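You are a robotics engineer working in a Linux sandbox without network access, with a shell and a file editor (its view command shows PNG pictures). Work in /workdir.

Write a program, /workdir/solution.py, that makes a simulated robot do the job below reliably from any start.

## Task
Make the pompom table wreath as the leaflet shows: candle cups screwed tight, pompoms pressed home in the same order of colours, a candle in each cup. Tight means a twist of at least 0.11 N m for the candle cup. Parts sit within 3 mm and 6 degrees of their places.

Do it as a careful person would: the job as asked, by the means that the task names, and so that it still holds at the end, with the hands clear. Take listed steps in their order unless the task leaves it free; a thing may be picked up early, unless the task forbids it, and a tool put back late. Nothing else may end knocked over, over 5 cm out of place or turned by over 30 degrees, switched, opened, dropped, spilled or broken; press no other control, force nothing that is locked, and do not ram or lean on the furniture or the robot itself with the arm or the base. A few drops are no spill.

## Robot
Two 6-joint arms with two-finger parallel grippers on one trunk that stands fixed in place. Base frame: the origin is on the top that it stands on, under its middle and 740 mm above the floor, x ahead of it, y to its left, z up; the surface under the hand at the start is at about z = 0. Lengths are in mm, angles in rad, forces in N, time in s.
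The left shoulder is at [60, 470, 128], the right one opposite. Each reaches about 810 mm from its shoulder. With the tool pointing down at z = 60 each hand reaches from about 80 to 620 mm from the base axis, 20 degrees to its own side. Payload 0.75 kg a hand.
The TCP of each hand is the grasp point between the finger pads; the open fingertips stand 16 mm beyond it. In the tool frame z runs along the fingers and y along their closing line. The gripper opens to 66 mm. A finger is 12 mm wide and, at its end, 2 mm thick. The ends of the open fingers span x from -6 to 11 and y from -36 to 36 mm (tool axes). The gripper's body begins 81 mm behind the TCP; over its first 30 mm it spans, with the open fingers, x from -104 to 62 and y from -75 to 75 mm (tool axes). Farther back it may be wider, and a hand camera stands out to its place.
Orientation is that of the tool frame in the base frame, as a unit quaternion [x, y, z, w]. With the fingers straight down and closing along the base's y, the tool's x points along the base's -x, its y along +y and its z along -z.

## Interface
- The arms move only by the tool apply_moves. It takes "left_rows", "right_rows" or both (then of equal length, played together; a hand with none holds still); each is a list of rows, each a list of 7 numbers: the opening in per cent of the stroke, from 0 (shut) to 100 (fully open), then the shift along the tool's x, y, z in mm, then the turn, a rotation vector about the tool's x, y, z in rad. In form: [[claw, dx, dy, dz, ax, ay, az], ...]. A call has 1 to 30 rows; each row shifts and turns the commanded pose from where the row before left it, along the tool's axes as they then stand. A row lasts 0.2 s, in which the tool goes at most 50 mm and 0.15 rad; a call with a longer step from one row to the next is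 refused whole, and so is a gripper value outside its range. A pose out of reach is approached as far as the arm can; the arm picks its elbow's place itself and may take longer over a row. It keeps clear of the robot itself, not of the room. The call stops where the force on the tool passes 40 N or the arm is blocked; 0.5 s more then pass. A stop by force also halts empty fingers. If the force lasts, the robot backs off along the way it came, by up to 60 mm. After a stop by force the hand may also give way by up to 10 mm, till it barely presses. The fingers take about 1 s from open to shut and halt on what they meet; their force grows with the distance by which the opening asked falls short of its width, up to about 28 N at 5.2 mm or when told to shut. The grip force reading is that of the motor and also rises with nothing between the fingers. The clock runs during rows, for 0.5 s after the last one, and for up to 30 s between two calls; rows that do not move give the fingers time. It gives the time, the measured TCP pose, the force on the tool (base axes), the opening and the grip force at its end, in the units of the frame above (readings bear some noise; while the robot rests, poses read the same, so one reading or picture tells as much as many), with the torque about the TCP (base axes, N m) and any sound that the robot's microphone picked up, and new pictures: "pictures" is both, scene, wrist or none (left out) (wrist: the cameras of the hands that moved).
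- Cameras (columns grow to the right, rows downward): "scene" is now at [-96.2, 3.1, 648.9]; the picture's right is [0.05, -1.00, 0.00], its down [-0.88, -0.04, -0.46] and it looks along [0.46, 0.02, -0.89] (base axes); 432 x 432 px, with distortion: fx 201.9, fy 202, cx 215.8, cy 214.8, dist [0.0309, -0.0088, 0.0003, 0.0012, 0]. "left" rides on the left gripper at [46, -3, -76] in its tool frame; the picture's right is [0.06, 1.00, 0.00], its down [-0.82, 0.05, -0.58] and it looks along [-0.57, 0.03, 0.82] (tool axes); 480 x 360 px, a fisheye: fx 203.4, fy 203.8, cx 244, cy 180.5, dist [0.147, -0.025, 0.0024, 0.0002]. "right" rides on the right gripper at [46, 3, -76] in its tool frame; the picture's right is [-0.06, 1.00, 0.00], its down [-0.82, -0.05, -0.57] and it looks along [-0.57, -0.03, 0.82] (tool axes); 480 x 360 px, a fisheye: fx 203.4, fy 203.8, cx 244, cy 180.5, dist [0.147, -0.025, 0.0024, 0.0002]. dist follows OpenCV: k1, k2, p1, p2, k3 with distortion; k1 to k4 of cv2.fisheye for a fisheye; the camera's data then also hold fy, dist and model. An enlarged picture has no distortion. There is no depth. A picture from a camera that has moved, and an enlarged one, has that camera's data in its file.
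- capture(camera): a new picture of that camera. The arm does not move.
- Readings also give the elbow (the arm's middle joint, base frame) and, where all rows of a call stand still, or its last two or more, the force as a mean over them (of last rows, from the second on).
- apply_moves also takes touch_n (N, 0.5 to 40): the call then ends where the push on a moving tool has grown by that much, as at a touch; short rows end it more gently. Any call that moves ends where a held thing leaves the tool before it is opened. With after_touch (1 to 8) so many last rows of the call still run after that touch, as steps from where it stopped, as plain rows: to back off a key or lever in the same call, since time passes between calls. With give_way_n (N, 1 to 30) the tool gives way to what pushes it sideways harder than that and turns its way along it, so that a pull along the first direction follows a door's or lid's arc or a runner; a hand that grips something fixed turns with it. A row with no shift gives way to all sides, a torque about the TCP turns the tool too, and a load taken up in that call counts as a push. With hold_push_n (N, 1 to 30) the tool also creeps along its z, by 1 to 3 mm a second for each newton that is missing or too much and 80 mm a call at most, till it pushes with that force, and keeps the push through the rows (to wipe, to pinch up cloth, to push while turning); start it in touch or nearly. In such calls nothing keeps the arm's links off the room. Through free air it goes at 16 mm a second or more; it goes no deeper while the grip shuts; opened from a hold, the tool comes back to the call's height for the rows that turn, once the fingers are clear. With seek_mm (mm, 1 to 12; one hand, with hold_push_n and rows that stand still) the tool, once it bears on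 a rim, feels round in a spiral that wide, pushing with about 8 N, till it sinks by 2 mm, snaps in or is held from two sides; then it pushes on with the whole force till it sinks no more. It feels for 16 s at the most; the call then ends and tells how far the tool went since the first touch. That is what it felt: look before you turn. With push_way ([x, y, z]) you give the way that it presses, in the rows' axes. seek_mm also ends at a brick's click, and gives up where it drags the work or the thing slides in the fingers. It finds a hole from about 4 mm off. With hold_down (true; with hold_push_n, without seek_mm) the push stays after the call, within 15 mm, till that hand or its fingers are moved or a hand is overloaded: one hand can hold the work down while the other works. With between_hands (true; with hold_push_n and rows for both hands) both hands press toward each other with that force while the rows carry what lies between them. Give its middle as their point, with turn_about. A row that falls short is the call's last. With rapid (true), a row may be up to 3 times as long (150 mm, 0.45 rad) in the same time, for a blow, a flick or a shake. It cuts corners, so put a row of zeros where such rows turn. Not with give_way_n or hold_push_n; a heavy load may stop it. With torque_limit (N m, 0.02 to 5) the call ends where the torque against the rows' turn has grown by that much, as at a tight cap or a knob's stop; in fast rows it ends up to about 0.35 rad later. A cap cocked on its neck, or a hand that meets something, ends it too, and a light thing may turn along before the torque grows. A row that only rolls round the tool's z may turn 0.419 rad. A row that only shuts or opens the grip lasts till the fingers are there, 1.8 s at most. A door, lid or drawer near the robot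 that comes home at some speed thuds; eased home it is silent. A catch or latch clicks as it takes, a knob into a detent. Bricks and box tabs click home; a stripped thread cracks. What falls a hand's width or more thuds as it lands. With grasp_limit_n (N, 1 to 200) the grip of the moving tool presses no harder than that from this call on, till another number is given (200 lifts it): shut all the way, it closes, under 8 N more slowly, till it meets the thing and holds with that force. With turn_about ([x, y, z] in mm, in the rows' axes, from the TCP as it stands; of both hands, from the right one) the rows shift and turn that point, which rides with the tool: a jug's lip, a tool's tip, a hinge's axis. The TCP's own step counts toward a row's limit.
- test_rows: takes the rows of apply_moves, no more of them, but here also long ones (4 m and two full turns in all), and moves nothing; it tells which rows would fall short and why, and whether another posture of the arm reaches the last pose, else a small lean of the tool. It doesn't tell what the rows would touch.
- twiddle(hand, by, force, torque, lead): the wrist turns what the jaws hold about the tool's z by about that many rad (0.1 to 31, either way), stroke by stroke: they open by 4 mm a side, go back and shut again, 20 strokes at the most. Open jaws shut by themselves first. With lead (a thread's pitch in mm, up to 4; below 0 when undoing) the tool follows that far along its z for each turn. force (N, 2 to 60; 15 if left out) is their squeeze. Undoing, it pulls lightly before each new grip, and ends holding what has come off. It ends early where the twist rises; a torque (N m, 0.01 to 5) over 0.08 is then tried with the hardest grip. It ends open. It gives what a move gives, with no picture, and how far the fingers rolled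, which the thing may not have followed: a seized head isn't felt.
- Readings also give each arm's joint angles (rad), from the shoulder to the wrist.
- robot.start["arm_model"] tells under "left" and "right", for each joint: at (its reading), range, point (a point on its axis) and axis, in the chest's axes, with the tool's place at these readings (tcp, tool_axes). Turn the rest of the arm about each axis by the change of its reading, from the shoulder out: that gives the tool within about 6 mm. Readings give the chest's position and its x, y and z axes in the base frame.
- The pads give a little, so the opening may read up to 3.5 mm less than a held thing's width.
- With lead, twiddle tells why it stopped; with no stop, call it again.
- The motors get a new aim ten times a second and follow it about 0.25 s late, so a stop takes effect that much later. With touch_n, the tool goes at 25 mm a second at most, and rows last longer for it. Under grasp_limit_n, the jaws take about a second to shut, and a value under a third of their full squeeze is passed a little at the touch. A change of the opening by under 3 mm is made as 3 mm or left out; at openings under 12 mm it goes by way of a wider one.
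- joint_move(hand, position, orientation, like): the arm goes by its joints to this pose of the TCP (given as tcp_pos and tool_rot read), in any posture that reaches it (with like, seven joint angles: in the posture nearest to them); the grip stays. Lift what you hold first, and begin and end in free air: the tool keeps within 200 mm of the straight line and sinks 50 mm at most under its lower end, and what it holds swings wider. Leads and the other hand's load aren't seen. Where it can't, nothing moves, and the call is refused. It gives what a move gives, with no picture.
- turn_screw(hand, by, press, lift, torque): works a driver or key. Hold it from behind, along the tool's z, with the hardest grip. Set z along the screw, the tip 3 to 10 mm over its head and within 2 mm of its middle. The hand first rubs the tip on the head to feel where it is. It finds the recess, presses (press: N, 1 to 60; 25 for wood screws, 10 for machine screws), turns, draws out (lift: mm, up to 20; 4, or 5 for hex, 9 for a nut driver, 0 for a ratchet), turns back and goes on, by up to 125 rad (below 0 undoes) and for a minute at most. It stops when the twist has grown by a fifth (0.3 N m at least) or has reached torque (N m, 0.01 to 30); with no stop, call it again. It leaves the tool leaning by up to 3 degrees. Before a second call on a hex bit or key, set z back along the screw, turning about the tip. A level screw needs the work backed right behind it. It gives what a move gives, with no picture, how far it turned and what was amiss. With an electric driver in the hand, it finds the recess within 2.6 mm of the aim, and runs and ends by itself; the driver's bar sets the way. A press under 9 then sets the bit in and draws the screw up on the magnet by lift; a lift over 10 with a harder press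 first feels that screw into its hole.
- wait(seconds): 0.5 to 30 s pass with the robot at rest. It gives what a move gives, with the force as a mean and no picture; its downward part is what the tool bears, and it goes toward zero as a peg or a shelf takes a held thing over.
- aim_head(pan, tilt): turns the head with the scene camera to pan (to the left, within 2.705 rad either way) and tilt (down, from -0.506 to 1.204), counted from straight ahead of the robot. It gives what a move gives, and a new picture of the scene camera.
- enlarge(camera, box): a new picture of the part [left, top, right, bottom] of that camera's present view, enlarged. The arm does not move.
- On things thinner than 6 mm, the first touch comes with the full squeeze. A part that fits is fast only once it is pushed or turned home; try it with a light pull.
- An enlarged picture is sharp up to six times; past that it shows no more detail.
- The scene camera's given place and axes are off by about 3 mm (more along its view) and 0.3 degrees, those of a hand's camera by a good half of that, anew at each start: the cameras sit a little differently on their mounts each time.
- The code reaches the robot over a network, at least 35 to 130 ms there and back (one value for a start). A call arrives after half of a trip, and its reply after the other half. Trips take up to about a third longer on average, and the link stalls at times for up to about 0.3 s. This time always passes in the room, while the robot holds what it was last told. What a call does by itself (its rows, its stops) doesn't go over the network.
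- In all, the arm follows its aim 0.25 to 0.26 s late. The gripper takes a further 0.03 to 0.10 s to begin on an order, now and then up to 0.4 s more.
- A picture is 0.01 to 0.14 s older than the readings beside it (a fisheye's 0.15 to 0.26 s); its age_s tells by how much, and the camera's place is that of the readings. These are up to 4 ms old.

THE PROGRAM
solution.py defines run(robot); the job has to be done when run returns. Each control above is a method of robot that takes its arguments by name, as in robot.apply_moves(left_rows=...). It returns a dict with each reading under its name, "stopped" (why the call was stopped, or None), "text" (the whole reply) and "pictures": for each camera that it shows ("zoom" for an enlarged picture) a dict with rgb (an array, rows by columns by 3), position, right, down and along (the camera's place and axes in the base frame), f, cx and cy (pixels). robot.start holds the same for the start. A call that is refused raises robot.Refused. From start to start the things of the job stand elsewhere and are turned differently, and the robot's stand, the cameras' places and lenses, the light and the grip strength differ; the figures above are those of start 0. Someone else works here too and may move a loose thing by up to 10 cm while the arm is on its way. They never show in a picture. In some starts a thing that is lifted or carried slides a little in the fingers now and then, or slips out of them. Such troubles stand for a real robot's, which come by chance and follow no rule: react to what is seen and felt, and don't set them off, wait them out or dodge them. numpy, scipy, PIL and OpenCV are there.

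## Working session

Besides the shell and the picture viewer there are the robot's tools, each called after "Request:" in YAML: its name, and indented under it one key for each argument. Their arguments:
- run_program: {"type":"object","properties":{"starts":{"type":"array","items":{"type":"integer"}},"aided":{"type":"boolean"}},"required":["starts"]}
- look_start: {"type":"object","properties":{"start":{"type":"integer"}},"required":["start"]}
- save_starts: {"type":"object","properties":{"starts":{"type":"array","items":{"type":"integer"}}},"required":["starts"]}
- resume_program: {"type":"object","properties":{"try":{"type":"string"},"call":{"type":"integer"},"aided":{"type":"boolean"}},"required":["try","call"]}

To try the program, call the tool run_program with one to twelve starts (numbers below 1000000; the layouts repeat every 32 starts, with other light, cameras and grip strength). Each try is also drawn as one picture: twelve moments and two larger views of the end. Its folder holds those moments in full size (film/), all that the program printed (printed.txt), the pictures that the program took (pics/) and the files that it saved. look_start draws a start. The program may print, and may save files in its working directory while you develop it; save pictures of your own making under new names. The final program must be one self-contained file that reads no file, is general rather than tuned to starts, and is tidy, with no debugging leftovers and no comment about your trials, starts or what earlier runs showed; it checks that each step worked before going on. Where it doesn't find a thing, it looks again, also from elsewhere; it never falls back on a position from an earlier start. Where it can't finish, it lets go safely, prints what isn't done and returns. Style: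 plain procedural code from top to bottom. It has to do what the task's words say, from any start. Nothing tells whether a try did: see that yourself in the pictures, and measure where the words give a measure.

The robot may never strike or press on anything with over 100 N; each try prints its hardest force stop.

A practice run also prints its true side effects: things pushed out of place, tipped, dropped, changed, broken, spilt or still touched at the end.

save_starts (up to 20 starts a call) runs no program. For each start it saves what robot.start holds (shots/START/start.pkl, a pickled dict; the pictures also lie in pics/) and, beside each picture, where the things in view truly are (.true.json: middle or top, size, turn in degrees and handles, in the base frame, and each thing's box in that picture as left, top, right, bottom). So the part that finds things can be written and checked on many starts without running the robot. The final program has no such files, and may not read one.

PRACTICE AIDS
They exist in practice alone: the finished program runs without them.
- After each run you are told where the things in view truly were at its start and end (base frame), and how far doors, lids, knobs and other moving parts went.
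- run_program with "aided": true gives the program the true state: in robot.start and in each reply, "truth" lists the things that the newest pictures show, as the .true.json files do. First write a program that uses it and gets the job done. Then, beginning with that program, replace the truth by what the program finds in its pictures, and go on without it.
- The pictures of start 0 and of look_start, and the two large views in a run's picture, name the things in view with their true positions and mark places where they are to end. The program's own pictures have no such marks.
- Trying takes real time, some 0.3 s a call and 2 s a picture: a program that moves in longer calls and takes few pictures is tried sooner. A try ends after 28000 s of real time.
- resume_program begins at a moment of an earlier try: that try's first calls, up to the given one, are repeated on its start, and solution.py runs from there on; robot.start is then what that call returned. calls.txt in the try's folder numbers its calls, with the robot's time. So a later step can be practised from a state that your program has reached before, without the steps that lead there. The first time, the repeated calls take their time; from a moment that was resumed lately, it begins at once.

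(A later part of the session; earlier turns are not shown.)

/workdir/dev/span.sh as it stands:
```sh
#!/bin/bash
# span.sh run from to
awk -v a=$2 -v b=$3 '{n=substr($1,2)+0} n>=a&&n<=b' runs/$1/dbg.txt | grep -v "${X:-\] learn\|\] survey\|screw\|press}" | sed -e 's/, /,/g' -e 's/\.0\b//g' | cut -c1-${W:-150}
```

```bash
cd /workdir; cat src/f_find.py
```

```text
# ---------------------------------------------------------------------------------------------------------------------
# Keeping track of where everything is. world.things are the loose parts, world.placed those that are on the ring.

NEAR_PATCHES = [(x, y, 0) for x in (-95, 105) for y in range(-500, 501, 200)]
FAR_PATCHES = [(-295, y, 0) for y in range(-400, 401, 200)] + [(300, -310, 0), (300, -510, 0), (-420, 200, 0), (-420, -200, 0)]
# Hand poses from which each arm learns its errors: x, y, z, heading, tilt and lean, mirrored for the right hand.
LEARNING_POSES = [(-30, 110, 210, -0.6, 0, 0), (0, 90, 160, -2.2, -0.1, 0), (-40, 90, 150, -1.0, 0.45, 0),
                  (-10, 110, 150, 0.7, 0.1, -0.3), (-20, 220, 200, 0, -0.15, 0)]


def calibrate(world, arm):
    side = SIDE[arm.hand]
    for x, y, z, heading, tilt, lean in LEARNING_POSES:
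        frame, tcp = tool_frame(side * heading, tilt, side * lean), on_board(world, [x, side * y, z])
        while not joints_for(arm, frame, tcp)[2] > STRAIGHT_ELBOW + 0.5:
            tcp = tcp + 5 * unit((shoulder_of(arm.hand) - tcp) * [1, 1, 0])
        travel(world, arm, frame, tcp)
        look(world, arm)
    dbg("calib", arm.hand, np.degrees(arm.error[:6]), arm.error[6:9], arm.error[12:15])
    park(world, arm)


def nearest(things, thing, within):
    """The nearest of the things that is of the same kind and within a distance, if any."""
    gaps = [norm(other.centre - thing.centre) if other.kind == thing.kind else np.inf for other in things]
    return things[int(np.argmin(gaps))] if min(gaps, default=np.inf) < within else None


def forget(world, thing):
    world.things = [other for other in world.things if other is not thing]


def note_thing(world, view, thing):
    """Enter a thing seen in a view in the list of loose parts, unless it is a placed one or a clearer one lies there."""
    seats = [seat_of(world, kind, place) for kind, place in world.placed]
    rivals = [other for other in world.things if norm(other.centre - thing.centre) < 25]
    if any(thing_gap(seat, thing.centre) < 6 for seat in seats) or any(other.clarity > thing.clarity for other in rivals):
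        return
    vote_on_axis(world, view, thing)
    for other in rivals:
        forget(world, other)
    world.things.append(thing)


def missing(world, kind):
    return len(STEPS[kind]) - sum(thing.kind == kind for thing in all_things(world))


def zoom_patch(world, patch):
    corners = [[x, y, z] for x in (-120, 120) for y in (-120, 120) for z in (10, 50)]
    return on_board(world, patch), zoom_scene(world, on_board(world, np.add(patch, corners)))


def gather(world, patches):
    """List the loose parts anew from scene views; gives the kinds and places of all that may show the ring."""
    world.things, marks = [], []
    for hole in STAND_HOLES:
        candle = make_thing("candle", on_board(world, hole * [1, 1, 0] + (BOARD_TOP + 53.5) * UP))
        wood = on_board(world, [-40, hole[1], STAND_TOP])
        view = min(patches, key=lambda patch: norm(patch[0] - wood))[1]
        if shows_candle(view, candle, wood):
            candle.clarity = 3.0
            world.things.append(candle)
    for middle, view in patches:
        for thing in find_things(world, view, middle, (108, 108)):
            marks.append((thing.kind, thing.centre))
            note_thing(world, view, thing)
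        marks += [("hole", hole) for hole in at_height(view, find_holes(view, middle, (110, 110)), RING_TOP)]
    return marks


def follow_ring(world, marks):
    """Match the ring's holes and parts with the marks seen; tells whether it has been moved."""
    filled = {place: kind for kind, place in world.placed if kind != "candle"}
    kinds = [filled.get(place, "hole" if place in HOLES else "stud") for place in range(16)]
    marks = [(kind, complex(*place[:2])) for kind, place in marks if norm(place[:2] - world.ring[:2]) < 270]
    seen, model = np.array([place for _, place in marks], complex), PLACES[:, 0] + 1j * PLACES[:, 1]
    alike = np.reshape([[kind == other for other in kinds] for kind, _ in marks], (-1, 16))
    i, j = np.nonzero(alike)
    spans, lengths = seen[i] - seen[i][:, None], model[j] - model[j][:, None]
    a, b = np.nonzero(np.triu((np.abs(lengths) > 120) & (np.abs(np.abs(spans) - np.abs(lengths)) < 5)))
    turns = np.angle(spans[a, b] / lengths[a, b] / np.exp(1j * world.ring[2]))
    best = (3.5, None)
    for first, second, change in zip(a, b, turns):
        rotor = np.exp(1j * (world.ring[2] + change))
        middle = (seen[i[first]] + seen[i[second]] - rotor * (model[j[first]] + model[j[second]])) / 2
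        fits = alike * np.clip(1 - (np.abs(seen[:, None] - middle - rotor * model) / 8) ** 2, 0, 1)
        score = fits.max(0).sum() - 1.5 * abs(change)
        if score > best[0]:
            best = (score, np.array([middle.real, middle.imag, world.ring[2] + change]))
    ring_touched(world)
    dbg("ring match", best[0], best[1], world.ring)
    if best[1] is None or norm(on_ring(best[1], PLACES) - on_ring(world.ring, PLACES)).max() < 7:
        return False
    world.ring, world.ring_spread = best[1], np.diag([4.0, 4.0, 0.03]) ** 2
    return True


def survey(world):
    """With both arms out of the way, find the ring and all loose parts anew."""
    for arm in world.arms.values():
        park(world, arm)
    patches = [zoom_patch(world, patch) for patch in NEAR_PATCHES]
    if follow_ring(world, gather(world, patches)):
        follow_ring(world, gather(world, patches))
    for patch in FAR_PATCHES:
        if any(missing(world, kind) > 0 for kind in ("cup",) + COLOURS):
            patches.append(zoom_patch(world, patch))
            for thing in find_things(world, patches[-1][1], patches[-1][0], (108, 108)):
                note_thing(world, patches[-1][1], thing)
    for middle, view in patches:
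        if missing(world, "candle") > 0:
            for thing in find_things(world, view, middle, (108, 108), ["candle"]):
                note_thing(world, view, thing)
    dbg("survey", [missing(world, kind) for kind in STEPS], *[describe(world, thing) for thing in world.things])
    keep("things", world)


def take_turn(world, hand):
    """The arm that is to work, with the other one out of its way."""
    for arm in world.arms.values():
        if arm.hand != hand:
            park(world, arm)
    return world.arms[hand]


def look_from_above(world, arm, point):
    """A view of a point from about a hand's length above it, or None where the arm can't get there."""
    frames = tool_frame(np.arange(0, 6.2, 0.39)[:, None], [-0.2, 0.1, 0.4, 0.7]).reshape(-1, 3, 3)
    tcps = point - 165 * frames[:, :, 2]
    costs = pose_costs(world, arm, frames, tcps, 4 + 4 * frames[:, 2, 2], STROKE + 30, 0, all_things(world))
    if not np.isfinite(costs.min()):
        return None
    arm.claw = 100.0
    travel(world, arm, frames[costs.argmin()], tcps[costs.argmin()])
    return look(world, arm)


def sweep(world, kind):
    """Search with the hand cameras for parts that the scene camera doesn't show."""
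    sides = sorted(SIDE, key=lambda hand: sum(thing.kind == kind and thing.centre[1] * SIDE[hand] > 0 for thing in all_things(world)))
    spots = [(70, 400), (-90, 440), (-200, 280), (-40, 240), (120, 200), (-20, 40), (-290, 120), (40, 540), (280, 340), (280, 520)]
    for hand in sides:
        for x, y in spots:
            point = on_board(world, [x, y * SIDE[hand], 30])
            if missing(world, kind) > 0 and on_table(world, point):
                view = look_from_above(world, take_turn(world, hand), point)
                for thing in find_things(world, view, point, (140, 140), [kind]) if view else []:
                    note_thing(world, view, thing)


def look_again(world, arm, thing):
    """From just above a thing, find it and its neighbours anew; gives the thing as it lies now."""
    view = look(world, arm)
    stand = min(on_board(world, STAND_HOLES), key=lambda hole: norm(hole - thing.centre))
    in_stand = thing.kind == "candle" and norm((stand - thing.centre)[:2]) < 5
    kinds = ("cup",) + COLOURS
    if thing.kind == "candle" and not in_stand:
        forget(world, thing)
        kinds = ("candle",) + kinds
    seen = find_things(world, view, thing.centre, (130, 130), kinds)
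    for other in seen:
        known = nearest(world.things, other, 25)
        if known is not None and other.kind in COLOURS:
            known.centre = other.centre
        elif known is None or known is thing:
            if known is thing and abs(other.axis @ thing.axis) > 0.8:
                other.axis, other.votes = other.axis * np.sign(other.axis @ thing.axis), thing.votes
            forget(world, known)
            note_thing(world, view, other)
    if in_stand:
        fitted, share = fit_thing(world, view, thing)
        dbg("stand", share, fitted.centre - thing.centre)
        if share > 0.35 and norm(fitted.centre - thing.centre) < 5:
            return thing
    elif thing.kind in COLOURS and nearest(seen, thing, 1e-6):
        return refine(world, arm, thing)
    forget(world, thing)
    others = [other for other in seen if any(other is listed for listed in world.things)]
    found = nearest(others, thing, 140)
    if found is None:
        raise Trouble(f"the {thing.kind} part isn't where it was seen")
    return refine(world, arm, found)


def refine(world, arm, thing):
    """Settle a resting thing's place and direction on an enlarged hand picture. A lying cup looks nearly square."""
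    if thing.kind == "candle":
        return thing
    view = cover_up(world, zoom_hand(arm, thing.centre + 45 * DIRECTIONS[::100]))
    turns = about_z(np.arange(4 if thing.kind == "cup" and abs(thing.axis[2]) < 0.5 else 1) * np.pi / 2)
    fits = [fit_thing(world, view, make_thing(thing.kind, thing.centre, axis)) for axis in turns @ thing.axis]
    fitted, share = max(fits, key=lambda fit: fit[1] + (len(fits) > 1 and 0.15 * band_sign(view, fit[0].centre, fit[0].axis)))
    if share > 0.35:
        thing.votes = thing.votes * (fitted.axis @ thing.axis > 0.8)
        thing.centre, thing.axis = fitted.centre, fitted.axis
    vote_on_axis(world, view, thing)
    dbg("refine", share, describe(world, thing), true_near(world, thing.centre))
    return thing


def load_in_room(arm):
    frame, tcp = tool_pose(arm)
    return make_thing(arm.load.kind, tcp + frame @ arm.load.centre, frame @ arm.load.axis)


def end_of(thing):
    return thing.centre + {"cup": 15.5, "candle": 53.5}.get(thing.kind, PEG_END) * thing.axis


def show_load(world, arm, plan):
    """Carry the load to a pose near the planned one in which the hand's camera sees it against the bare mat."""
    load, end = arm.load, end_of(arm.load)
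    probes = np.r_[[end] * 8, circle_points(load.centre, unit(load.centre - arm.mount), 25, 8)]
    spots = plan_grid(on_board(world, [7.5, 0, 0]), (180, 420), 20, 105).reshape(-1, 3)
    backs = np.repeat([0, 0.3, 0.6, 0.9], len(spots))
    frames = plan.frame @ about_y(backs)
    tcps = np.tile(spots, (4, 1)) - frames @ end
    eyes, sights = tcps + frames @ arm.mount, unit(probes - arm.mount) @ np.swapaxes(frames, 1, 2)
    costs = backs + norm(tcps - plan.tcp) / 120
    for height in (30, 55):
        behind = eyes[:, None] + sights * ((height - eyes[:, 2:]) / np.minimum(sights[..., 2], -0.05))[..., None]
        local = to_board(world, behind)[..., :2]
        on_mat = (np.abs(local - BLOCKS[0][0]) < np.array(BLOCKS[0][1]) - 25).all(-1)
        costs = costs + 0.3 * (1 - on_mat * ramp(room_gap(world, behind, all_things(world)), 5, 20)).sum(-1)
        costs = costs + 1.5 * (load.kind == "silver") * (local[..., 0] > LEAFLET[0, 0]).any(-1)
    costs = costs + posture_cost(arm, joints_for(arm, frames, tcps))
    best = np.argsort(costs)[:150]
    gaps = hand_gap(world, frames[best], tcps[best], hand_balls(arm.width, load), all_things(world))
    best = best[np.argmin(costs[best] + 20 * ramp(gaps, 15, 0))]
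    travel(world, arm, frames[best], tcps[best])


def show_place(world, arm, plan, place):
    """Carry the load to a pose over the planned one in which the hand's camera sees its place."""
    load, end = arm.load, end_of(arm.load)
    mouth, radius = mouth_of(world, load.kind, place), 15 if load.kind == "candle" else 9
    moves = np.array([[x, y, z, back] for x in range(-40, 41, 20) for y in range(-40, 41, 20) for z in (0, 20, 45)
                      for back in (0, 0.17, 0.35, 0.55)])
    frames = plan.frame @ about_y(moves[:, 3])
    tcps = plan.tcp + plan.frame @ end + DESCENT[load.kind] * UP + moves[:, :3] - frames @ end
    probes, eyes = circle_points(mouth, UP, radius, 8), (tcps + frames @ arm.mount)[:, None]
    local = (probes - tcps[:, None]) @ frames
    seen = in_sight(dict(arm.lens, eye=arm.mount, frame=arm.mount_frame, tool=(np.eye(3), np.zeros(3), arm.width)), local)
    neighbours = [thing for thing in all_things(world) if 20 < norm((thing.centre - mouth)[:2]) < 130]
    for part in np.linspace(0.05, 0.8, 16):
        sight = local + part * (arm.mount - local)
        seen &= (thing_gap(load, sight) > 1.5) & (norm(sight - end) > 6)
        for thing in neighbours:
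            seen &= thing_gap(thing, probes + part * (eyes - probes)) > 2
    seen = (seen & (unit(eyes - probes)[..., 2] > 0.45)) | (load.kind == "cup")
    costs = norm(moves * [1, 1, 0.7, 80]) / 40 + posture_cost(arm, joints_for(arm, frames, tcps)) + 20 * (1 - seen.mean(1))
    costs = costs + 20 * ramp(hand_gap(world, frames, tcps, hand_balls(arm.width, load), all_things(world)), 8, 0) * moves.any(1)
    best = costs.argmin()
    dbg("sight", moves[best], seen[best].mean(), costs[best])
    travel(world, arm, frames[best], tcps[best])


def measure_load(world, arm):
    """See how the load sits in the fingers; tells whether that was seen well."""
    frame, tcp = tool_pose(arm)
    thing = load_in_room(arm)
    ends = [thing.centre, end_of(thing)]
    view = zoom_hand(arm, np.concatenate([end + reach * DIRECTIONS[::100] for end, reach in zip(ends, (29, 18))]))
    layers = edge_layers(view, thing.kind, thing.centre, thing.axis)
    swing = [] if thing.kind in COLOURS else 0.15 * frame[:, 1]
    centre, axis, share = fit_outline(view, layers, thing.centre, thing.axis, np.diag([5, 1, 5]) @ frame.T, swing,
                                      reaches=(9, 6, 4, 2.5, 1.5, 1.5))
    dbg("load", thing.kind, share, arm.load.centre, frame.T @ (centre - tcp))
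    if thing.kind in COLOURS:
        axis = DIRECTIONS[(peg_votes(view, centre, DIRECTIONS) + 2 * DIRECTIONS @ axis).argmax()]
        _, axis, peg_share = fit_outline(view, edge_layers(view, "peg", centre, axis), centre, axis, [], 0.1 * np.eye(3),
                                         reaches=(3, 2, 1.2, 1.2))
        share = min(share, peg_share)
        if peg_share < 0.15:
            axis = unit(axis + unit(centre - view["eye"]))
    dbg("  axis", share, slant_of(arm.load.axis), arm.load.axis[1], slant_of(frame.T @ axis), (frame.T @ axis)[1])
    keep("load", make_thing(thing.kind, centre, axis), thing)
    arm.load.centre, arm.load.axis = frame.T @ (centre - tcp), frame.T @ axis
    return share > 0.3
```

```bash
cd /workdir; for s in 0 3 5; do echo "== $s"; grep -n "TROUBLE\|GIVE\|FASTENED\|REST\|STRUCK" runs/017_start$s/dbg.txt | cut -d: -f2- | cut -c1-110 | grep -v "FASTENED \(cup\|green\|red\|silver\) [0-9]* True"; done
```

```text
== 0
[117] REST 1.037 cup(-260.2,127.5,15.7 c0.0)
[359] REST 1.345 gre(-260.2,127.5,22.0 T68/101 c0.0)
[564] REST 0.602 red(-260.8,-172.5,22.0 T68/-101 c0.0)
[753] FASTENED candle 2 True 1152.1
[794] REST 0.497 can(-260.1,227.5,54.2 c0.0)
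[802] TROUBLE the candle part isn't where it was seen
[897] FASTENED candle 6 True 1355.0
[997] FASTENED candle 10 True 1502.3
[1055] TROUBLE no candle part is in reach
[1126] TROUBLE no candle part is in reach
[1197] TROUBLE no candle part is in reach
[1268] TROUBLE no candle part is in reach
[1281] TROUBLE no candle part is in reach
[1293] TROUBLE no candle part is in reach
[1305] TROUBLE no candle part is in reach
[1317] TROUBLE no candle part is in reach
[1329] TROUBLE no candle part is in reach
[1341] TROUBLE no candle part is in reach
[1353] TROUBLE no candle part is in reach
[1365] TROUBLE no candle part is in reach
[1377] TROUBLE no candle part is in reach
[1377] GIVE UP ('candle', 14)
== 3
[72] TROUBLE the grip missed the cup part
[147] REST 0.553 cup(-256.9,285.3,15.7 c0.0)
[252] REST 0.377 cup(-257.6,-114.7,15.7 c0.0)
[296] REST 0.322 cup(-257.6,-114.7,15.7 c0.0)
[413] REST 0.754 gre(-256.9,285.3,22.0 T68/106 c0.0)
[457] REST 0.799 gre(-256.9,285.3,22.0 T68/106 c0.0)
[573] REST 4.209 red(-257.6,-114.7,29.3 T45/-101 c0.0)
[683] REST 0.803 red(-257.8,-214.7,22.0 T68/-106 c0.0)
[764] REST 1.612 sil(-256.9,285.3,22.0 T68/72 c0.0)
[833] TROUBLE the silver part isn't where it was seen
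[850] TROUBLE the silver part isn't where it was seen
[922] FASTENED candle 2 True 1403.1
[947] FASTENED candle 6 True 1445.9
[986] REST 0.479 can(-257.8,-214.7,54.2 c0.0)
[994] TROUBLE the candle part isn't where it was seen
[1088] FASTENED candle 10 True 1651.1
[1092] TROUBLE the candle part isn't where it was seen
[1164] TROUBLE no candle part is in reach
[1235] TROUBLE no candle part is in reach
[1306] TROUBLE no candle part is in reach
[1377] TROUBLE no candle part is in reach
[1436] TROUBLE the candle part isn't where it was seen
[1450] TROUBLE no candle part is in reach
[1462] TROUBLE no candle part is in reach
[1474] TROUBLE no candle part is in reach
[1486] TROUBLE no candle part is in reach
[1498] TROUBLE no candle part is in reach
[1510] TROUBLE no candle part is in reach
[1522] TROUBLE no candle part is in reach
[1522] GIVE UP ('candle', 14)
== 5
[169] TROUBLE stopped in row 5 (right hand): the held thing left the tool; the commanded pose is now the measu
[401] REST 1.418 gre(-253.2,-266.1,22.0 T68/-141 c0.0)
[545] REST 1.029 red(-253.1,183.9,22.0 T68/104 c0.0)
[628] REST 0.604 sil(-253.1,233.9,22.0 T68/106 c0.0)
[706] REST 0.605 sil(-253.2,-266.1,22.0 T68/-106 c0.0)
[765] FASTENED candle 2 True 1274.2
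[790] FASTENED candle 6 True 1317.6
[794] TROUBLE the candle part isn't where it was seen
[830] FASTENED candle 10 True 1370.0
[833] TROUBLE the candle part isn't where it was seen
[850] TROUBLE the candle part isn't where it was seen
[867] TROUBLE the candle part isn't where it was seen
[884] TROUBLE the candle part isn't where it was seen
[901] TROUBLE the candle part isn't where it was seen
[918] TROUBLE the candle part isn't where it was seen
[935] TROUBLE the candle part isn't where it was seen
[952] TROUBLE the candle part isn't where it was seen
[969] TROUBLE the candle part isn't where it was seen
[986] TROUBLE the candle part isn't where it was seen
[1003] TROUBLE the candle part isn't where it was seen
[1020] TROUBLE the candle part isn't where it was seen
[1037] TROUBLE the candle part isn't where it was seen
[1037] GIVE UP ('candle', 14)
```

```bash
cd /workdir; cat src/d_see.py
```

```text
# ---------------------------------------------------------------------------------------------------------------------
# Seeing the parts. A thing has a kind, a centre and an axis that points to its foot or peg. A shape is a radius and
# the stretch that it takes up along that axis; a ball takes up none.

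COLOURS = ("green", "red", "silver")
BALL = 21.3
PEG_END = 37.5
SHAPES = {"cup": (15.4, -15.5, 15.0), "rim": (15.3, -15.5, -15.0), "candle": (11.0, -53.5, 53.5),
          "peg": (3.0, 22.0, PEG_END), "green": (21.5, 0.0, 0.0), "red": (21.9, 0.0, 0.0), "silver": (22.2, 0.0, 0.0)}
# From close by, a hand's camera sees the tufts too.
CLOSE_SHAPES = dict(SHAPES, green=(22.05, 0.0, 0.0), red=(22.1, 0.0, 0.0), silver=(22.55, 0.0, 0.0))
CANDLE_SEAT = RING_TOP + 11
FINGER = np.array([[-74, -38, 33, 44], [-55, -31, 31, 29], [-40, -27, 27, 25], [-20, -19, 19, 15], [0, -7, 12, 7],
                   [16, -3, 8, 2]], float)  # z, lowest and highest x, thickness


def spread_directions(count):
    z, angles = np.linspace(-1, 1, count), 2.399963 * np.arange(count)
    return np.c_[np.sqrt(1 - z * z) * np.cos(angles), np.sqrt(1 - z * z) * np.sin(angles), z]


DIRECTIONS = spread_directions(2400)


def make_thing(kind, centre, axis=-UP, votes=0.0):
    """Votes are the evidence so far for the way that it points."""
    return SimpleNamespace(kind=kind, centre=np.array(centre, float), axis=np.array(axis, float), votes=votes, clarity=0.0)


def seat_of(world, kind, place):
    """The part as it sits at its place on the ring."""
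    height = {"cup": 15.5, "candle": CANDLE_SEAT - RING_TOP + 53.5}.get(kind, BALL + 1)
    return make_thing(kind, on_ring(world.ring, PLACES[place]) + height * UP)


def mouth_of(world, kind, place):
    """Where the end of a part first meets its stud, hole or cup."""
    return on_ring(world.ring, PLACES[place]) + {"cup": 10, "candle": 31}.get(kind, 0) * UP


def all_things(world):
    return world.things + [seat_of(world, kind, place) for kind, place in world.placed]


def ramp(x, low, high):
    return np.clip((x - low) / (high - low), 0, 1)


def finger_section(z):
    return [np.interp(z, FINGER[:, 0], FINGER[:, k]) for k in (1, 2, 3)]


def in_sight(view, points):
    """Whether points are in the picture and clear of the fingers of the hand that took it."""
    pixels = project(view, points)
    seen = in_picture(view, pixels) & (unit(points - view["eye"]) @ view["frame"][:, 2] > 0.52)
    if "covered" in view:
        seen &= sample(view["covered"], pixels) == 0
    if "tool" in view:
        frame, tcp, width = view["tool"]
        eye, ray = (view["eye"] - tcp) @ frame, (points - view["eye"]) @ frame
        depth = np.linspace(-60, 17, 15)
        along = eye + ray[..., None, :] * ((depth - eye[2]) / np.maximum(ray[..., None, 2], 1e-3))[..., None]
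        low, high, thick = finger_section(depth)
        out = np.abs(along[..., 1]) - width / 2
        seen &= ~((out > -2) & (out < thick + 2) & (along[..., 0] > low - 2) & (along[..., 0] < high + 2)
                  & (depth < eye[2] + ray[..., None, 2])).any(-1)
    return seen


def log_colours(view, near):
    per_mm = view["f"] / norm(near - view["eye"])
    return np.log(cv2.GaussianBlur(view["rgb"].astype(np.float32), (0, 0), max(0.6, 0.2 * per_mm)) + 10)


def colour_map(view, kind, near):
    """How much each pixel looks like this kind of part, from 0 to 1; near gives the picture's scale."""
    logs = log_colours(view, near)
    light, redder, bluer = logs[..., 1], logs[..., 0] - logs[..., 1], logs[..., 2] - logs[..., 1]
    warmth = redder - bluer
    if kind == "red":
        return ramp(redder, 0.3, 0.6) * ramp(bluer, -0.55, -0.35)
    if kind == "green":
        return ramp(-redder, 0.1, 0.3) * ramp(-bluer, 0.05, 0.2)
    if kind == "cup":
        return ramp(-bluer, 0.42, 0.68) * ramp(redder, -0.05, 0.08)
    if kind == "dull brass":
        return ramp(-bluer, 0.1, 0.3) * ramp(redder, -0.05, 0.08) * ramp(light, 4.9, 4.6)
    if kind == "rim":
        return ramp(-bluer - 1.5 * redder, 0.1, 0.5) * ramp(redder, -0.05, 0.08)
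    if kind == "peg":
        return ramp(warmth, 0.17, 0.42) * ramp(redder, 0.55, 0.4) * ramp(redder, 0.0, 0.08) * ramp(-bluer, 0.75, 0.6)
    if kind == "candle":
        plain = warmth[(np.abs(warmth) < 0.3) & (light > 4.4)]
        white = np.percentile(plain, 75) if plain.size > 1000 else 0.1
        return ramp(warmth - min(white, 0.18), 0.0, 0.05) * ramp(warmth, 0.42, 0.32) * ramp(light, 4.7, 4.95)
    per_mm = view["f"] / norm(near - view["eye"])
    shrink = min(1.0, 2.0 / per_mm)
    small = cv2.resize(view["rgb"][..., 1], None, fx=shrink, fy=shrink, interpolation=cv2.INTER_AREA)
    smooth = cv2.medianBlur(small, 5 if per_mm < 1.2 else 7).astype(np.float32)
    speckle = np.abs(cv2.GaussianBlur(small.astype(np.float32), (0, 0), 0.5) - smooth) / (smooth + 40)
    speckle = cv2.GaussianBlur(np.minimum(speckle, 0.06), (0, 0), 1.2)
    floor = np.percentile(speckle, 40)
    speckle = cv2.resize(ramp(speckle, floor + 0.006, floor + 0.02), light.shape[::-1], interpolation=cv2.INTER_LINEAR)
    return speckle * ramp(np.abs(redder) + np.abs(bluer), 0.4, 0.27) * ramp(light, 3.8, 4.1)


def circle_points(centre, axis, radius, count):
    """Points round an axis; centre, axis and radius may be stacked."""
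    first = unit(np.cross(axis, [0.31, 0.59, 0.75]))[..., None, :]
    second = np.cross(np.asarray(axis)[..., None, :], first)
    angles = np.arange(count)[:, None] * 2 * np.pi / count
    return np.asarray(centre)[..., None, :] + radius * (np.cos(angles) * first + np.sin(angles) * second)


def outline(view, shape, centre, axis, count=80):
    """Points of a shape that lie on its outline in a view, evenly spread."""
    radius, low, high = shape
    if low == high:
        sight, part = centre - view["eye"], min(radius / norm(centre - view["eye"]), 0.9)
        return circle_points(centre - sight * part ** 2, unit(sight), radius * np.sqrt(1 - part ** 2), count)
    cloud = circle_points(centre + np.outer([low, high], axis), axis, radius, 48).reshape(-1, 3)
    hull = cloud[cv2.convexHull(project(view, cloud).astype(np.float32), returnPoints=False)[:, 0]]
    hull = np.r_[hull, hull[:1]]
    along = np.r_[0, np.cumsum(norm(np.diff(project(view, hull), axis=0)))]
    marks = np.linspace(0, along[-1], count, endpoint=False)
    return np.stack([np.interp(marks, along, hull[:, k]) for k in range(3)], -1)


def hidden_by_ball(view, centre, points, margin):
    ray = unit(points - view["eye"])
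    return norm(np.cross(centre - view["eye"], ray)) < BALL + margin


def edge_layers(view, kind, centre, axis):
    """The shapes of a kind of part, each with an image that steps down at its outline."""
    image = colour_map(view, kind, centre)
    if kind == "candle":
        return [(kind, 1.5 * log_colours(view, centre)[..., 2] + 0.3 * image)]
    if kind != "cup":
        return [(kind, image)]
    layers = [(kind, 0.4 * image + 0.6 * np.maximum(image, colour_map(view, "dull brass", centre)))]
    return layers + [("rim", colour_map(view, "rim", centre))] * bool(unit(centre - view["eye"]) @ axis > 0.5)


def find_edges(view, name, image, centre, axis, reach, floor):
    """Outline points of a shape with their normals, the gaps to the edges seen, their strengths and which are in view."""
    points = outline(view, (CLOSE_SHAPES if "tool" in view else SHAPES)[name], centre, axis)
    sight = unit(points - view["eye"])
    normals = unit(np.cross(np.roll(points, -1, 0) - np.roll(points, 1, 0), sight))
    normals *= np.sign((normals * (points - points.mean(0))).sum())
    offsets = np.arange(-reach - 1.5, reach + 1.51, 0.125)
    strips = points + np.cross(normals, sight) * np.array([-0.7, 0, 0.7])[:, None, None]
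    total = np.cumsum(sample(image, project(view, strips[:, :, None] + normals[:, None] * offsets[:, None])).mean(0), 1)
    steps, offsets = (2 * total[:, 12:-12] - total[:, :-24] - total[:, 24:]) / 12, offsets[12:-12] + 0.0625
    best = (steps * np.exp(-0.25 * (offsets / reach) ** 2)).argmax(1)
    usable = in_sight(view, points + normals * np.maximum(offsets[best] + 1.5, 0)[:, None]) & (points[:, 2] > floor)
    if name == "peg":
        usable &= ~hidden_by_ball(view, centre, points, 2.0)
    return points, normals, offsets[best], ramp(steps[np.arange(len(best)), best], 0.15, 0.45) * usable, usable


def fit_outline(view, layers, centre, axis, shift, swing, floor=-99.0, reaches=(7, 4, 2.5, 1.5, 1.5)):
    """Fit a part's outline to the edges in a view. The rows of shift and swing are the ways in which it may be off.

    Gives the centre, the axis and the share of the outline that lies on an edge."""
    ways = block_diag(np.reshape(shift, (-1, 3)), np.reshape(swing, (-1, 3)))
    amounts, share = np.zeros(len(ways)), 0.0
    here, facing = centre, axis
    for reach in reaches:
        edges = [find_edges(view, name, image, here, facing, reach, floor) for name, image in layers]
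        points, normals, gaps, strength, usable = [np.concatenate(part) for part in zip(*edges)]
        slopes = np.c_[normals, np.cross(points - here, normals)] @ ways.T
        change = np.zeros(len(ways))
        for scale in (2 * reach, reach, reach * 0.7):
            weight = strength / (1 + ((gaps - slopes @ change) / scale) ** 2) ** 2
            change = np.linalg.solve(slopes.T * weight @ slopes + np.eye(len(ways)), slopes.T * weight @ gaps - amounts)
        amounts = amounts + change
        fewest = 12 if layers[0][0] == "peg" else 30
        share = (strength * (np.abs(gaps - slopes @ change) < 1.5)).sum() / max(usable.sum(), fewest)
        moved = amounts @ ways
        here, facing = centre + moved[:3], turn(moved[3:]) @ axis
    return here, facing, share


def match_shape(view, image, shape, centres, axes):
    """For many poses at once, how well the shape covers a patch of the colour map and leaves its surroundings free."""
    radius, low, high = shape
    sight = unit(centres - view["eye"])
    across = circle_points(np.zeros(3), sight, 1.0, 20)
    axes = np.broadcast_to(axes, centres.shape)[:, None]
    middle = centres[:, None] + axes * (low + high) / 2
    if low == high:
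        reach = radius * across
    else:
        along = (across * axes).sum(-1, keepdims=True)
        reach = radius * unit(across - along * axes) * np.tanh(4 * np.sqrt(1.001 - along ** 2))
        reach = reach + axes * (high - low) / 2 * np.tanh(2.5 * along)
    rim = middle + reach
    means = []
    for points in (np.concatenate([rim - 0.25 * radius * across, middle + 0.4 * reach], 1), rim + (2 + 0.1 * radius) * across):
        seen = in_sight(view, points)
        means.append((sample(image, project(view, points)) * seen).sum(1) / np.maximum(seen.sum(1), 0.5 * seen.shape[1]))
    return means[0] - 0.8 * means[1]


def ground_under(world, points, radius=0.0):
    """Height at which a ball of this radius has its centre when it rests on the board at these places."""
    local = to_board(world, points)[..., :2]
    gaps = [(norm(np.maximum(np.abs(local - middle) - half, 0)), top) for middle, half, top in BLOCKS]
    gaps.append((np.maximum(np.abs(norm(points[..., :2] - world.ring[:2]) - RING_RADIUS) - 27, 0), RING_TOP))
    heights = [np.where(gap <= radius, top + np.sqrt(np.maximum(radius ** 2 - gap ** 2, 0)), radius) for gap, top in gaps]
    return np.max(heights, 0)


def on_table(world, points):
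    """Whether a part can lie here: on the table, and neither in the tub, on the leaflet nor on an arm's base."""
    x, y = np.moveaxis(to_board(world, points)[..., :2], -1, 0)
    bases = np.minimum(*[norm(points[..., :2] - shoulder_of(hand)[:2]) for hand in SIDE])
    return ((np.abs(y) < 600) & (x < 390) & (points[..., 0] > -80) & ((x < 195) | (y < -220) | (y > 500))
            & (bases > 105) & (norm(points[..., :2]) > 60))


def band_sign(view, centre, axis):
    """Evidence that a lying cup's foot, which has a slightly wider band, is where the axis says."""
    points, normals, gaps, strength, _ = find_edges(view, *edge_layers(view, "cup", centre, axis)[0], centre, axis, 2.0, -99)
    along, flanks = (points - centre) @ axis, normals @ np.cross(axis, centre - view["eye"])
    sides = strength * (np.abs(normals @ axis) < 0.3) * (np.abs(np.abs(along) - 9) < 3.5)
    weights = np.array([sides * (flank * flanks > 0) * (way * along > 0) for flank in (1, -1) for way in (1, -1)])
    if weights.sum(1).min() < 1 or abs(axis[2]) > 0.5 or view["f"] < 2.5 * norm(centre - view["eye"]):
        return 0.0
    return np.clip(weights @ gaps / weights.sum(1) @ [1, -1, 1, -1], -1.2, 1.2)


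def mouth_sign(view, centre, axis):
    """Evidence that a cup's foot is where the axis says: above 0 if so, below 0 if it is the other way round."""
    facing = unit(view["eye"] - centre) @ -axis
    end = centre - 15.5 * np.sign(facing) * axis
    light = np.log(view["rgb"][..., 1].astype(np.float32) + 10)
    rim, inside = [sample(light, project(view, circle_points(end, axis, radius, 24))) for radius in (13.6, 9.0)]
    return np.clip(np.median(rim - inside) / 0.15 - 1, -1, 1) * np.sign(facing) * ramp(abs(facing), 0.2, 0.5)


def settle_ball(world, view, centre):
    """Move a ball along its line of sight to where it rests on something and still has about the size seen."""
    ray = unit(centre - view["eye"])
    distance = norm(centre - view["eye"])
    slides = np.arange(-45.0, 45.0, 0.5)
    places = centre + slides[:, None] * ray
    spread = 1 + 0.025 * distance
    seats = np.r_[on_board(world, RACK_HOLES) + BALL * UP, on_ring(world.ring, RING_HOLES) + (BALL + 1) * UP]
    resting = np.minimum(np.abs(places[:, 2] - ground_under(world, places, BALL)) + 1.5,
                         norm(places[:, None] - seats).min(1) / 2)
    return places[((slides / spread) ** 2 + (resting / 1.5) ** 2).argmin()]


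def flame_sign(view, centre, axis):
    """Evidence that a candle's foot is where the axis says."""
    ends = centre + np.array([[-64, -61, -58], [64, 61, 58]])[..., None] * axis
    flames = np.where(in_sight(view, ends), sample(colour_map(view, "peg", centre), project(view, ends)), 0.4).mean(1)
    return flames[0] - flames[1]


def peg_votes(view, centre, axes):
    """For each of these directions, the evidence that a ball's peg points that way."""
    logs, wood = log_colours(view, centre), colour_map(view, "peg", centre)
    sight = unit(centre - view["eye"])
    side = unit(np.cross(axes, sight))[:, None]
    ahead = np.cross(sight, side)
    stations = centre + np.array([25.0, 28.0, 31.0, 33.5, 36.0])[:, None] * axes[:, None]
    tips = centre + PEG_END * axes[:, None] + ahead * 2.5 * np.abs(axes @ sight)[:, None, None]
    inner = np.concatenate([stations + 1.5 * side, stations - 1.5 * side, tips - 1.3 * ahead], 1)
    outer = np.concatenate([stations + 4.8 * side, stations - 4.8 * side, tips + 1.8 * ahead], 1)
    inner_pixels = project(view, inner)
    contrast = norm(sample(logs, inner_pixels) - sample(logs, project(view, outer)))
    evidence = sample(wood, inner_pixels) * ramp(contrast, 0.06, 0.3)
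    behind = hidden_by_ball(view, centre, inner, 1.0) & ((inner - centre) @ sight > 0)
    evidence = (evidence - 0.4) * (in_sight(view, outer) & ~behind)
    return 2 * np.minimum(evidence[:, :5], evidence[:, 5:10]).sum(1) + 4 * evidence[:, 10]


def vote_on_axis(world, view, thing):
    """Add what a view tells about the way a resting thing points."""
    if thing.kind in COLOURS:
        thing.votes = 0.6 * thing.votes + peg_votes(view, thing.centre, DIRECTIONS)
        tips = thing.centre + PEG_END * DIRECTIONS
        odds = thing.votes - 0.7 * np.clip(ground_under(world, tips) - tips[:, 2], 0, 6) - ramp(DIRECTIONS[:, 2], 0.1, 0.7)
        if norm(all_holes(world, world.ring) + (BALL + 1.5) * UP - thing.centre).min() < 5:
            odds[0] = thing.votes[0] + 8
        elif thing.centre[2] > BOARD_TOP + PEG_END - 2:
            odds[0] += 4
        thing.axis = DIRECTIONS[odds.argmax()]
    else:
        signs = (mouth_sign, band_sign) if thing.kind == "cup" else (flame_sign,)
        thing.votes = 0.6 * thing.votes + sum(sign(view, thing.centre, thing.axis) for sign in signs)
        if thing.votes < -1.2 * abs(thing.axis[2]):
            thing.axis, thing.votes = -thing.axis, -thing.votes


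def fit_thing(world, view, thing):
    """Refine a resting thing on one view; gives the thing and how much of its outline fits."""
    layers = edge_layers(view, thing.kind, thing.centre, thing.axis)
    if thing.kind in COLOURS:
        centre, _, share = fit_outline(view, layers, thing.centre, thing.axis, 12 * np.eye(3), [])
        return make_thing(thing.kind, settle_ball(world, view, centre), thing.axis, thing.votes), share
    around = ground_under(world, circle_points(thing.centre, UP, 17, 8))
    level = thing.kind == "candle" or np.ptp(around) == 0
    swing = np.diag([0.002, 0.002, 0.3] if level else [0.04, 0.04, 0.3])
    floor = thing.centre[2] - 27 if thing.kind == "candle" and thing.axis[2] < -0.5 else -99
    centre, axis, share = fit_outline(view, layers, thing.centre, thing.axis, np.diag([8, 8, 0.1 if level else 0.8]), swing, floor)
    return make_thing(thing.kind, centre, axis, thing.votes), share


def shows_candle(view, candle, wood):
    """Whether a standing candle's pale body is seen just above its seat; wood is a point of bare wood near it."""
    side = unit(np.cross(candle.centre - view["eye"], UP))
    body = (candle.centre + np.arange(-20, 5, 4)[:, None, None] * UP + np.array([-5, 0, 5])[:, None] * side).reshape(-1, 3)
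    logs = log_colours(view, candle.centre)
    here, bare = [sample(logs, project(view, points)) for points in (body[in_sight(view, body)], circle_points(wood, UP, 12, 12))]
    bare = bare[np.argsort(bare[:, 0] - bare[:, 2])[-3]]
    warmth = (here[:, 0] - here[:, 2]) / (bare[0] - bare[2])
    return ((warmth > 0.05) & (warmth < 0.72) & (here[:, 1] > bare[1] - 0.4)).sum() > 0.6 * len(body)


def resting_poses(world, kind, places):
    """The centres and axes with which a part may rest at these places."""
    radius, _, half = SHAPES[kind]
    flat = places * [1, 1, 0]
    if kind in COLOURS:
        return [(flat + ground_under(world, places, BALL)[:, None] * UP, -UP)]
    ground = ground_under(world, places)[:, None]
    foot = ground if kind == "cup" else np.where(ground == RING_TOP, CANDLE_SEAT, np.minimum(ground, BOARD_TOP))
    turns = np.arange(0, np.pi, np.pi / (8 if kind == "cup" else 16))
    return [(flat + (foot + half) * UP, -UP)] + [(flat + (ground + radius) * UP, np.array([np.cos(a), np.sin(a), 0]))
                                                 for a in turns]


def judge_guess(world, view, kind, score, centre, axis):
    """Fit a guessed part to a view and set its clarity, which stays 0 where there is no such part."""
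    thing, share = fit_thing(world, view, make_thing(kind, centre, axis))
    if share > 0.35 and (kind != "candle" or abs(flame_sign(view, thing.centre, thing.axis)) > 0.3):
        thing.clarity = score + share
        if kind == "cup":
            mouth = mouth_sign(view, thing.centre, thing.axis)
            thing.clarity += 0.25 + 0.4 * mouth if axis[2] else 0.1 * abs(mouth)
    return thing


def find_kind(world, view, kind, places):
    image = colour_map(view, kind, places.mean(0))
    smeared = cv2.blur(image, (15, 15) if kind != "candle" else (7, 7))
    guesses, found = [], []
    for centres, axis in resting_poses(world, kind, places):
        centres = centres[sample(smeared, project(view, centres)) > (0.6 if kind in ("candle", "silver") else 0.25)]
        centres = centres[on_table(world, centres + axis * SHAPES[kind][1]) & on_table(world, centres - axis * SHAPES[kind][1])]
        if len(centres):
            scores = match_shape(view, image, SHAPES[kind], centres, axis)
            guesses += [(score, centre, axis) for score, centre in zip(scores, centres) if score > 0.5]
    guesses.sort(key=lambda guess: -guess[0])
    while guesses:
        score, centre, axis = guesses[0]
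        ray = unit(centre - view["eye"])
        others = np.array([guess[1] for guess in guesses]) - centre
        if kind == "candle":
            along = unit(axis - ray * (axis @ ray))
            others = others - along * np.clip(others @ along, -50, 50)[:, None]
        gaps = norm(np.cross(others, ray))
        rivals = [guess for guess, gap in zip(guesses, gaps) if gap < 14 and guess[2][2] != axis[2] and kind == "cup"]
        fits = [judge_guess(world, view, kind, *guess) for guess in guesses[:1] + rivals[:1]]
        found += sorted([fit for fit in fits if fit.clarity > 0], key=lambda fit: -fit.clarity)[:1]
        guesses = [guess for guess, gap in zip(guesses, gaps) if gap > 22]
    return found


def cover_up(world, view):
    """The view without the leaflet and the known candles, which would be taken for other things."""
    covered = np.zeros(view["rgb"].shape[:2], np.uint8)
    edges = [on_board(world, np.linspace(LEAFLET, np.roll(LEAFLET, -1, 0), 20, axis=1).reshape(-1, 3))]
    edges += [outline(view, (12.5, -66, 28), thing.centre, thing.axis) for thing in all_things(world) if thing.kind == "candle"]
    for edge in edges:
        edge = edge[unit(edge - view["eye"]) @ view["frame"][:, 2] > 0.2]
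        if len(edge) > 2:
            cv2.fillPoly(covered, [np.round(project(view, edge)).astype(np.int32)], 1)
    return dict(view, covered=covered)


def find_things(world, view, middle, half, kinds=("cup",) + COLOURS):
    """The parts that a view shows within a patch of the table."""
    places, view = plan_grid(middle, half, 4.0, 30).reshape(-1, 3), cover_up(world, view)
    return [thing for kind in kinds for thing in find_kind(world, view, kind, places)]
```

```bash
cd /workdir; W=190 dev/span.sh 017_start0 720 900 | grep -v "learn\|ring match" | head -70; echo; W=190 dev/span.sh 017_start5 740 850 | grep -v "learn\|ring match" | head -60
```

```text
[721] stands 0.863 [-0.16,-1.19,1.12] False 
[723] close [-0.56,1.92,2.2] [-2.7,-0.54,8.38,-1.6,-5.39,-1.66]
[724] close [0.2,-2.24,-1.35] [3.15,5.99,-14.95,-0.02,9.91,0.42]
[725] close [-0.87,-0.89,-2.09] [-1.06,-3.22,-1.28,1.97,-3.8,-1.73]
[727] FASTENED silver 13 True 1110.1
[728] PICK left can(-90,365,62.5 c3) 0.069 True 24 0 0
[731] stand 0.905 [-2.79,3.36,-0.02]
[734] close [-0.81,-0.97,0.5] [-2.95,2.02,0.31,-1.38,-3.69,-4.49]
[735] close [1.32,0.79,0.64] [6.31,0.75,0.84,-4.43,2.4,7.58]
[736] close [-0.48,0.76,-0.29] [-2.27,0.16,0.01,9.15,-1.6,-6.35]
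[737] grip 20.4 True 16 [0.46,-0.69,0.29]
[738] lifted [-2.11,1.79,28.25]
[741] load candle 1 [4.73,0,9.27] [4.67,0.29,8.01]
[741]   axis 1 16 0 15.549 -0
[741] DELIVER left candle 2 0.32
[741] sight [0,-20,0,0] 1 0.5
[744] rim 0.987 [-0.88,-1.29,0.01]
[744] mouth [0,0,31] can(82.3,62.1,161 c0) TRUE(83,62,170 T1/29) [-0.89,0.36]
[747] close [-1.89,1.14,0.22] [-1.06,2.65,-2.76,0.51,-6.01,-1.24]
[748] close [1.83,-0.18,-0.59] [4.48,-0.44,-1.82,-5.23,8.44,5.04]
[749] close [-0.28,0.74,-0.96] [0.82,-3.8,4.22,-0.4,-6.55,-1.25]
[750] feel [-1.28,2.14,-9.39] [-0.8,0.1,0.2]
[751] in [-0.07,1.32,-19.7] [0,0,0]
[753] FASTENED candle 2 True 1152.1
[753] PICK left can(10,365,62.5 c3) 1.149 True 16 0 0
[756] stand 0.864 [-3.79,-0.17,-0.02]
[758] close [0.02,-0.22,1.74] [-0.44,2.64,4.14,-1.82,-7.77,-2.9]
[759] close [1.22,0.07,0.48] [1.27,2.83,-3.39,2.07,11.12,-3.02]
[760] close [-1.76,0.05,-1.51] [-0.89,-4.07,1.44,-3.19,-9.37,2.76]
[761] grip 20.4 True 16 [1.64,-0.02,1.53]
[762] lifted [-4.01,0.97,26.14]
[765] load candle 1 [5.88,0,10.2] [4.96,0.04,8.5]
[765]   axis 1 16 0 14.114 0
[765] DELIVER left candle 6 0.571
[765] sight [0,-20,0,0] 1 0.5
[768] rim 1 [0.17,1.35,-0]
[768] mouth [0,0,31] can(-84.4,59.4,161 c0) TRUE(-83,60,172 T2/-48) [-0.75,0.61]
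[771] close [0.54,-0.33,1.9] [0.11,2.18,3.19,1.22,-2.6,-2.04]
[772] close [-0.43,-0.01,-0.33] [-0.66,1.77,-3.86,-0.21,4.07,3.4]
[773] feel [-0.19,1,-2.62] [1.1,-1.1,3.8]
[774] feel [-1.66,0.91,-1.92]
[775] feel [-0.07,0.31,-2.94]
[776] feel [0.99,0.36,-3.44]
[780] load candle 1 [4.96,0.04,8.5] [4.73,0.08,7.74]
[780]   axis 1 14.114 0 14.598 0
[780] DELIVER left candle 6 0.582
[780] sight [0,-20,0,0] 1 0.5
[783] rim 1 [-0.06,-0,0]
[783] mouth [0,0,31] can(-83.2,60.3,162.5 c0) TRUE(-82,61,172 T2/-47) [-0.76,0.6]
[786] close [-0.06,-0.82,0.5] [-0.62,-1.17,3.37,-0.67,-1.7,-2.33]
[787] close [1.36,0.02,1.72] [1.05,2.99,1.07,3.61,0.52,-4.35]
[788] close [-0.62,1,-0.94] [1.94,-1.94,0.59,-4.16,-4.55,4.42]
[789] feel [-0.19,0.6,-2.27] [0.7,-1.4,3.8]
[790] feel [0.51,0.43,-3.24]
[791] feel [0.14,0.6,-2.56]
[792] feel [0.13,0.31,-2.3]
[794] REST 0.497 can(-260.1,227.5,54.2 c0)
[799] PICK left can(-260.1,227.5,54.2 c1) 0.648 True 16 0 0
[802] TROUBLE the candle part isn't where it was seen
[874] PICK right can(-90,-365,62.5 c3) 13.208 True 24 0 0
[877] stand 0.796 [-2.13,0.46,-0.01]
[879] close [-0.46,1.01,0.97] [-0.77,8.52,-4.44,-2.57,7.45,-0.06]
[880] grip 20.4 True 24 [0.51,-0.91,-0.97]
[881] lifted [-1.83,-1.09,27.46]
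[884] load candle 0.751 [4.83,0,7.78] [4.81,0.73,6.53]
[884]   axis 0.751 24 0 22.69 0
[884] DELIVER right candle 6 0.327
[884] sight [-20,0,20,0] 1 0.835
[887] rim 0.94 [0.72,-0.39,0.01]
[887] mouth [0,0,31] can(-106.2,81.2,181.5 c0) TRUE(-106,82,190 T1/81) [-0.31,-0.87]

[741] FASTENED silver 13 True 1228.2
[742] PICK left can(-90,365,62.5 c3) 0.069 True 24 0 0
[745] stand 0.912 [-2.8,3.12,-0.02]
[748] close [-0.52,0.96,0.5] [0.7,4.17,-1.08,5.42,-2.49,-10.18]
[749] grip 20.6 True 16 [0.51,-0.95,-0.49]
[750] lifted [-2.57,1.54,27.5]
[753] load candle 1 [4.69,0,8.47] [3.66,0.34,7.97]
[753]   axis 1 16 0 15.725 0
[753] DELIVER left candle 2 0.317
[753] sight [0,-20,0,0] 1 0.5
[756] rim 1 [1.14,-0.57,0.02]
[756] mouth [0,0,31] can(84.2,63.5,161.2 c0) TRUE(83,64,170 T0/30) [-0.89,0.36]
[759] close [-0.32,0.51,-0.43] [-0.23,2.76,-6.29,1.42,4,-0.83]
[760] feel [-0.07,0.58,-2.49] [0.7,-0.3,4.8]
[761] feel [-0.59,0.81,-2.58]
[762] feel [-3.02,1.87,-7.01]
[763] in [-1.65,1.3,-19.42] [0,0,0]
[765] FASTENED candle 2 True 1274.2
[765] PICK left can(10,365,62.5 c3) 1.138 True 16 0 0
[768] stand 0.874 [-3.98,-0.98,-0.02]
[770] close [-0.48,1.45,-0.48] [3.68,0.09,-1.45,-0.47,-1.55,-3.64]
[771] close [-0.08,-1.64,0.66] [-7.08,0.28,1.86,5.84,-2.69,-3.83]
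[772] close [0.79,-0.16,1.21] [2.19,3.5,-0.39,-3.64,3.83,-4.39]
[773] grip 20.6 True 16 [-0.74,0.08,-1.21]
[774] lifted [-0.74,1.25,29.23]
[777] load candle 1 [2.73,-0,8.29] [3.4,0.07,7.51]
[777]   axis 1 16 0 16.23 -0
[777] DELIVER left candle 6 0.514
[777] sight [0,-20,0,0] 1 0.5
[780] rim 1 [-0,-0.02,0.02]
[780] mouth [0,0,31] can(-81.6,63.5,163.8 c0) TRUE(-83,64,172 T1/-44) [-0.77,0.57]
[783] close [-1.19,0.75,0.31] [-2.4,3.9,-4.29,2.43,-0.51,-6.76]
[784] close [-0.59,-0.55,-0.13] [-1.28,-1.9,2.52,-1.25,-2.41,2.11]
[785] close [0.46,0.08,0.62] [0.98,-0.13,2.42,-0.03,-2.65,-0.86]
[786] feel [-0.58,0.27,-0.85] [2.2,-1.5,7.3]
[787] feel [-0.44,0.25,-5.51]
[788] in [0.21,-0.42,-18.86] [0,0,0]
[790] FASTENED candle 6 True 1317.6
[791] PICK right can(-90,-365,62.5 c3) 0.063 True 24 0 0
[794] stand 0.765 [-2.44,-5.05,-0.01]
[794] TROUBLE the candle part isn't where it was seen
[808] PICK right can(10,-365,62.5 c3) 0.105 True 16 0 0
[811] stand 0.646 [-0.28,-0.22,-0]
[813] close [0.62,0.08,1.9] [-1.16,3.67,2.48,3.64,-2.75,-1.54]
[814] close [-0.99,1.45,-0.2] [-1.59,1.78,-3.69,-8.74,3.15,3.27]
[815] close [-0.41,-1.59,-0.83] [2.57,-1.15,-0.92,3.25,-2.67,-0.4]
[816] grip 20.6 True 16 [0.38,1.55,0.83]
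[817] lifted [-2.28,-1.8,27.14]
[820] load candle 0.973 [5.14,-0,9.71] [4.39,-0.04,9.77]
[820]   axis 0.973 16 0 16.643 -0
[820] DELIVER right candle 10 0.528
[820] sight [0,0,20,0] 1 0.35
[823] rim 0.948 [0.25,0.18,0.01]
[823] mouth [0,0,31] can(-84.9,-81.6,182.1 c0) TRUE(-87,-81,189 T1/46) [-0.22,-0.93]
[825] close [1.01,-1.1,-0.14] [2.36,0.25,-0.53,1.05,-1.04,-2.57]
[826] close [0.44,-0.28,-0.14] [2.05,1.05,-2.4,-3.03,2.47,3.38]
[827] feel [-1,-1.02,-6.11] [0.4,2.4,2]
[828] in [0.16,0.89,-18.09] [0,0,0]
[830] FASTENED candle 10 True 1370
[830] PICK right can(-90,-365,62.5 c3) 4.884 True 24 0 0
```

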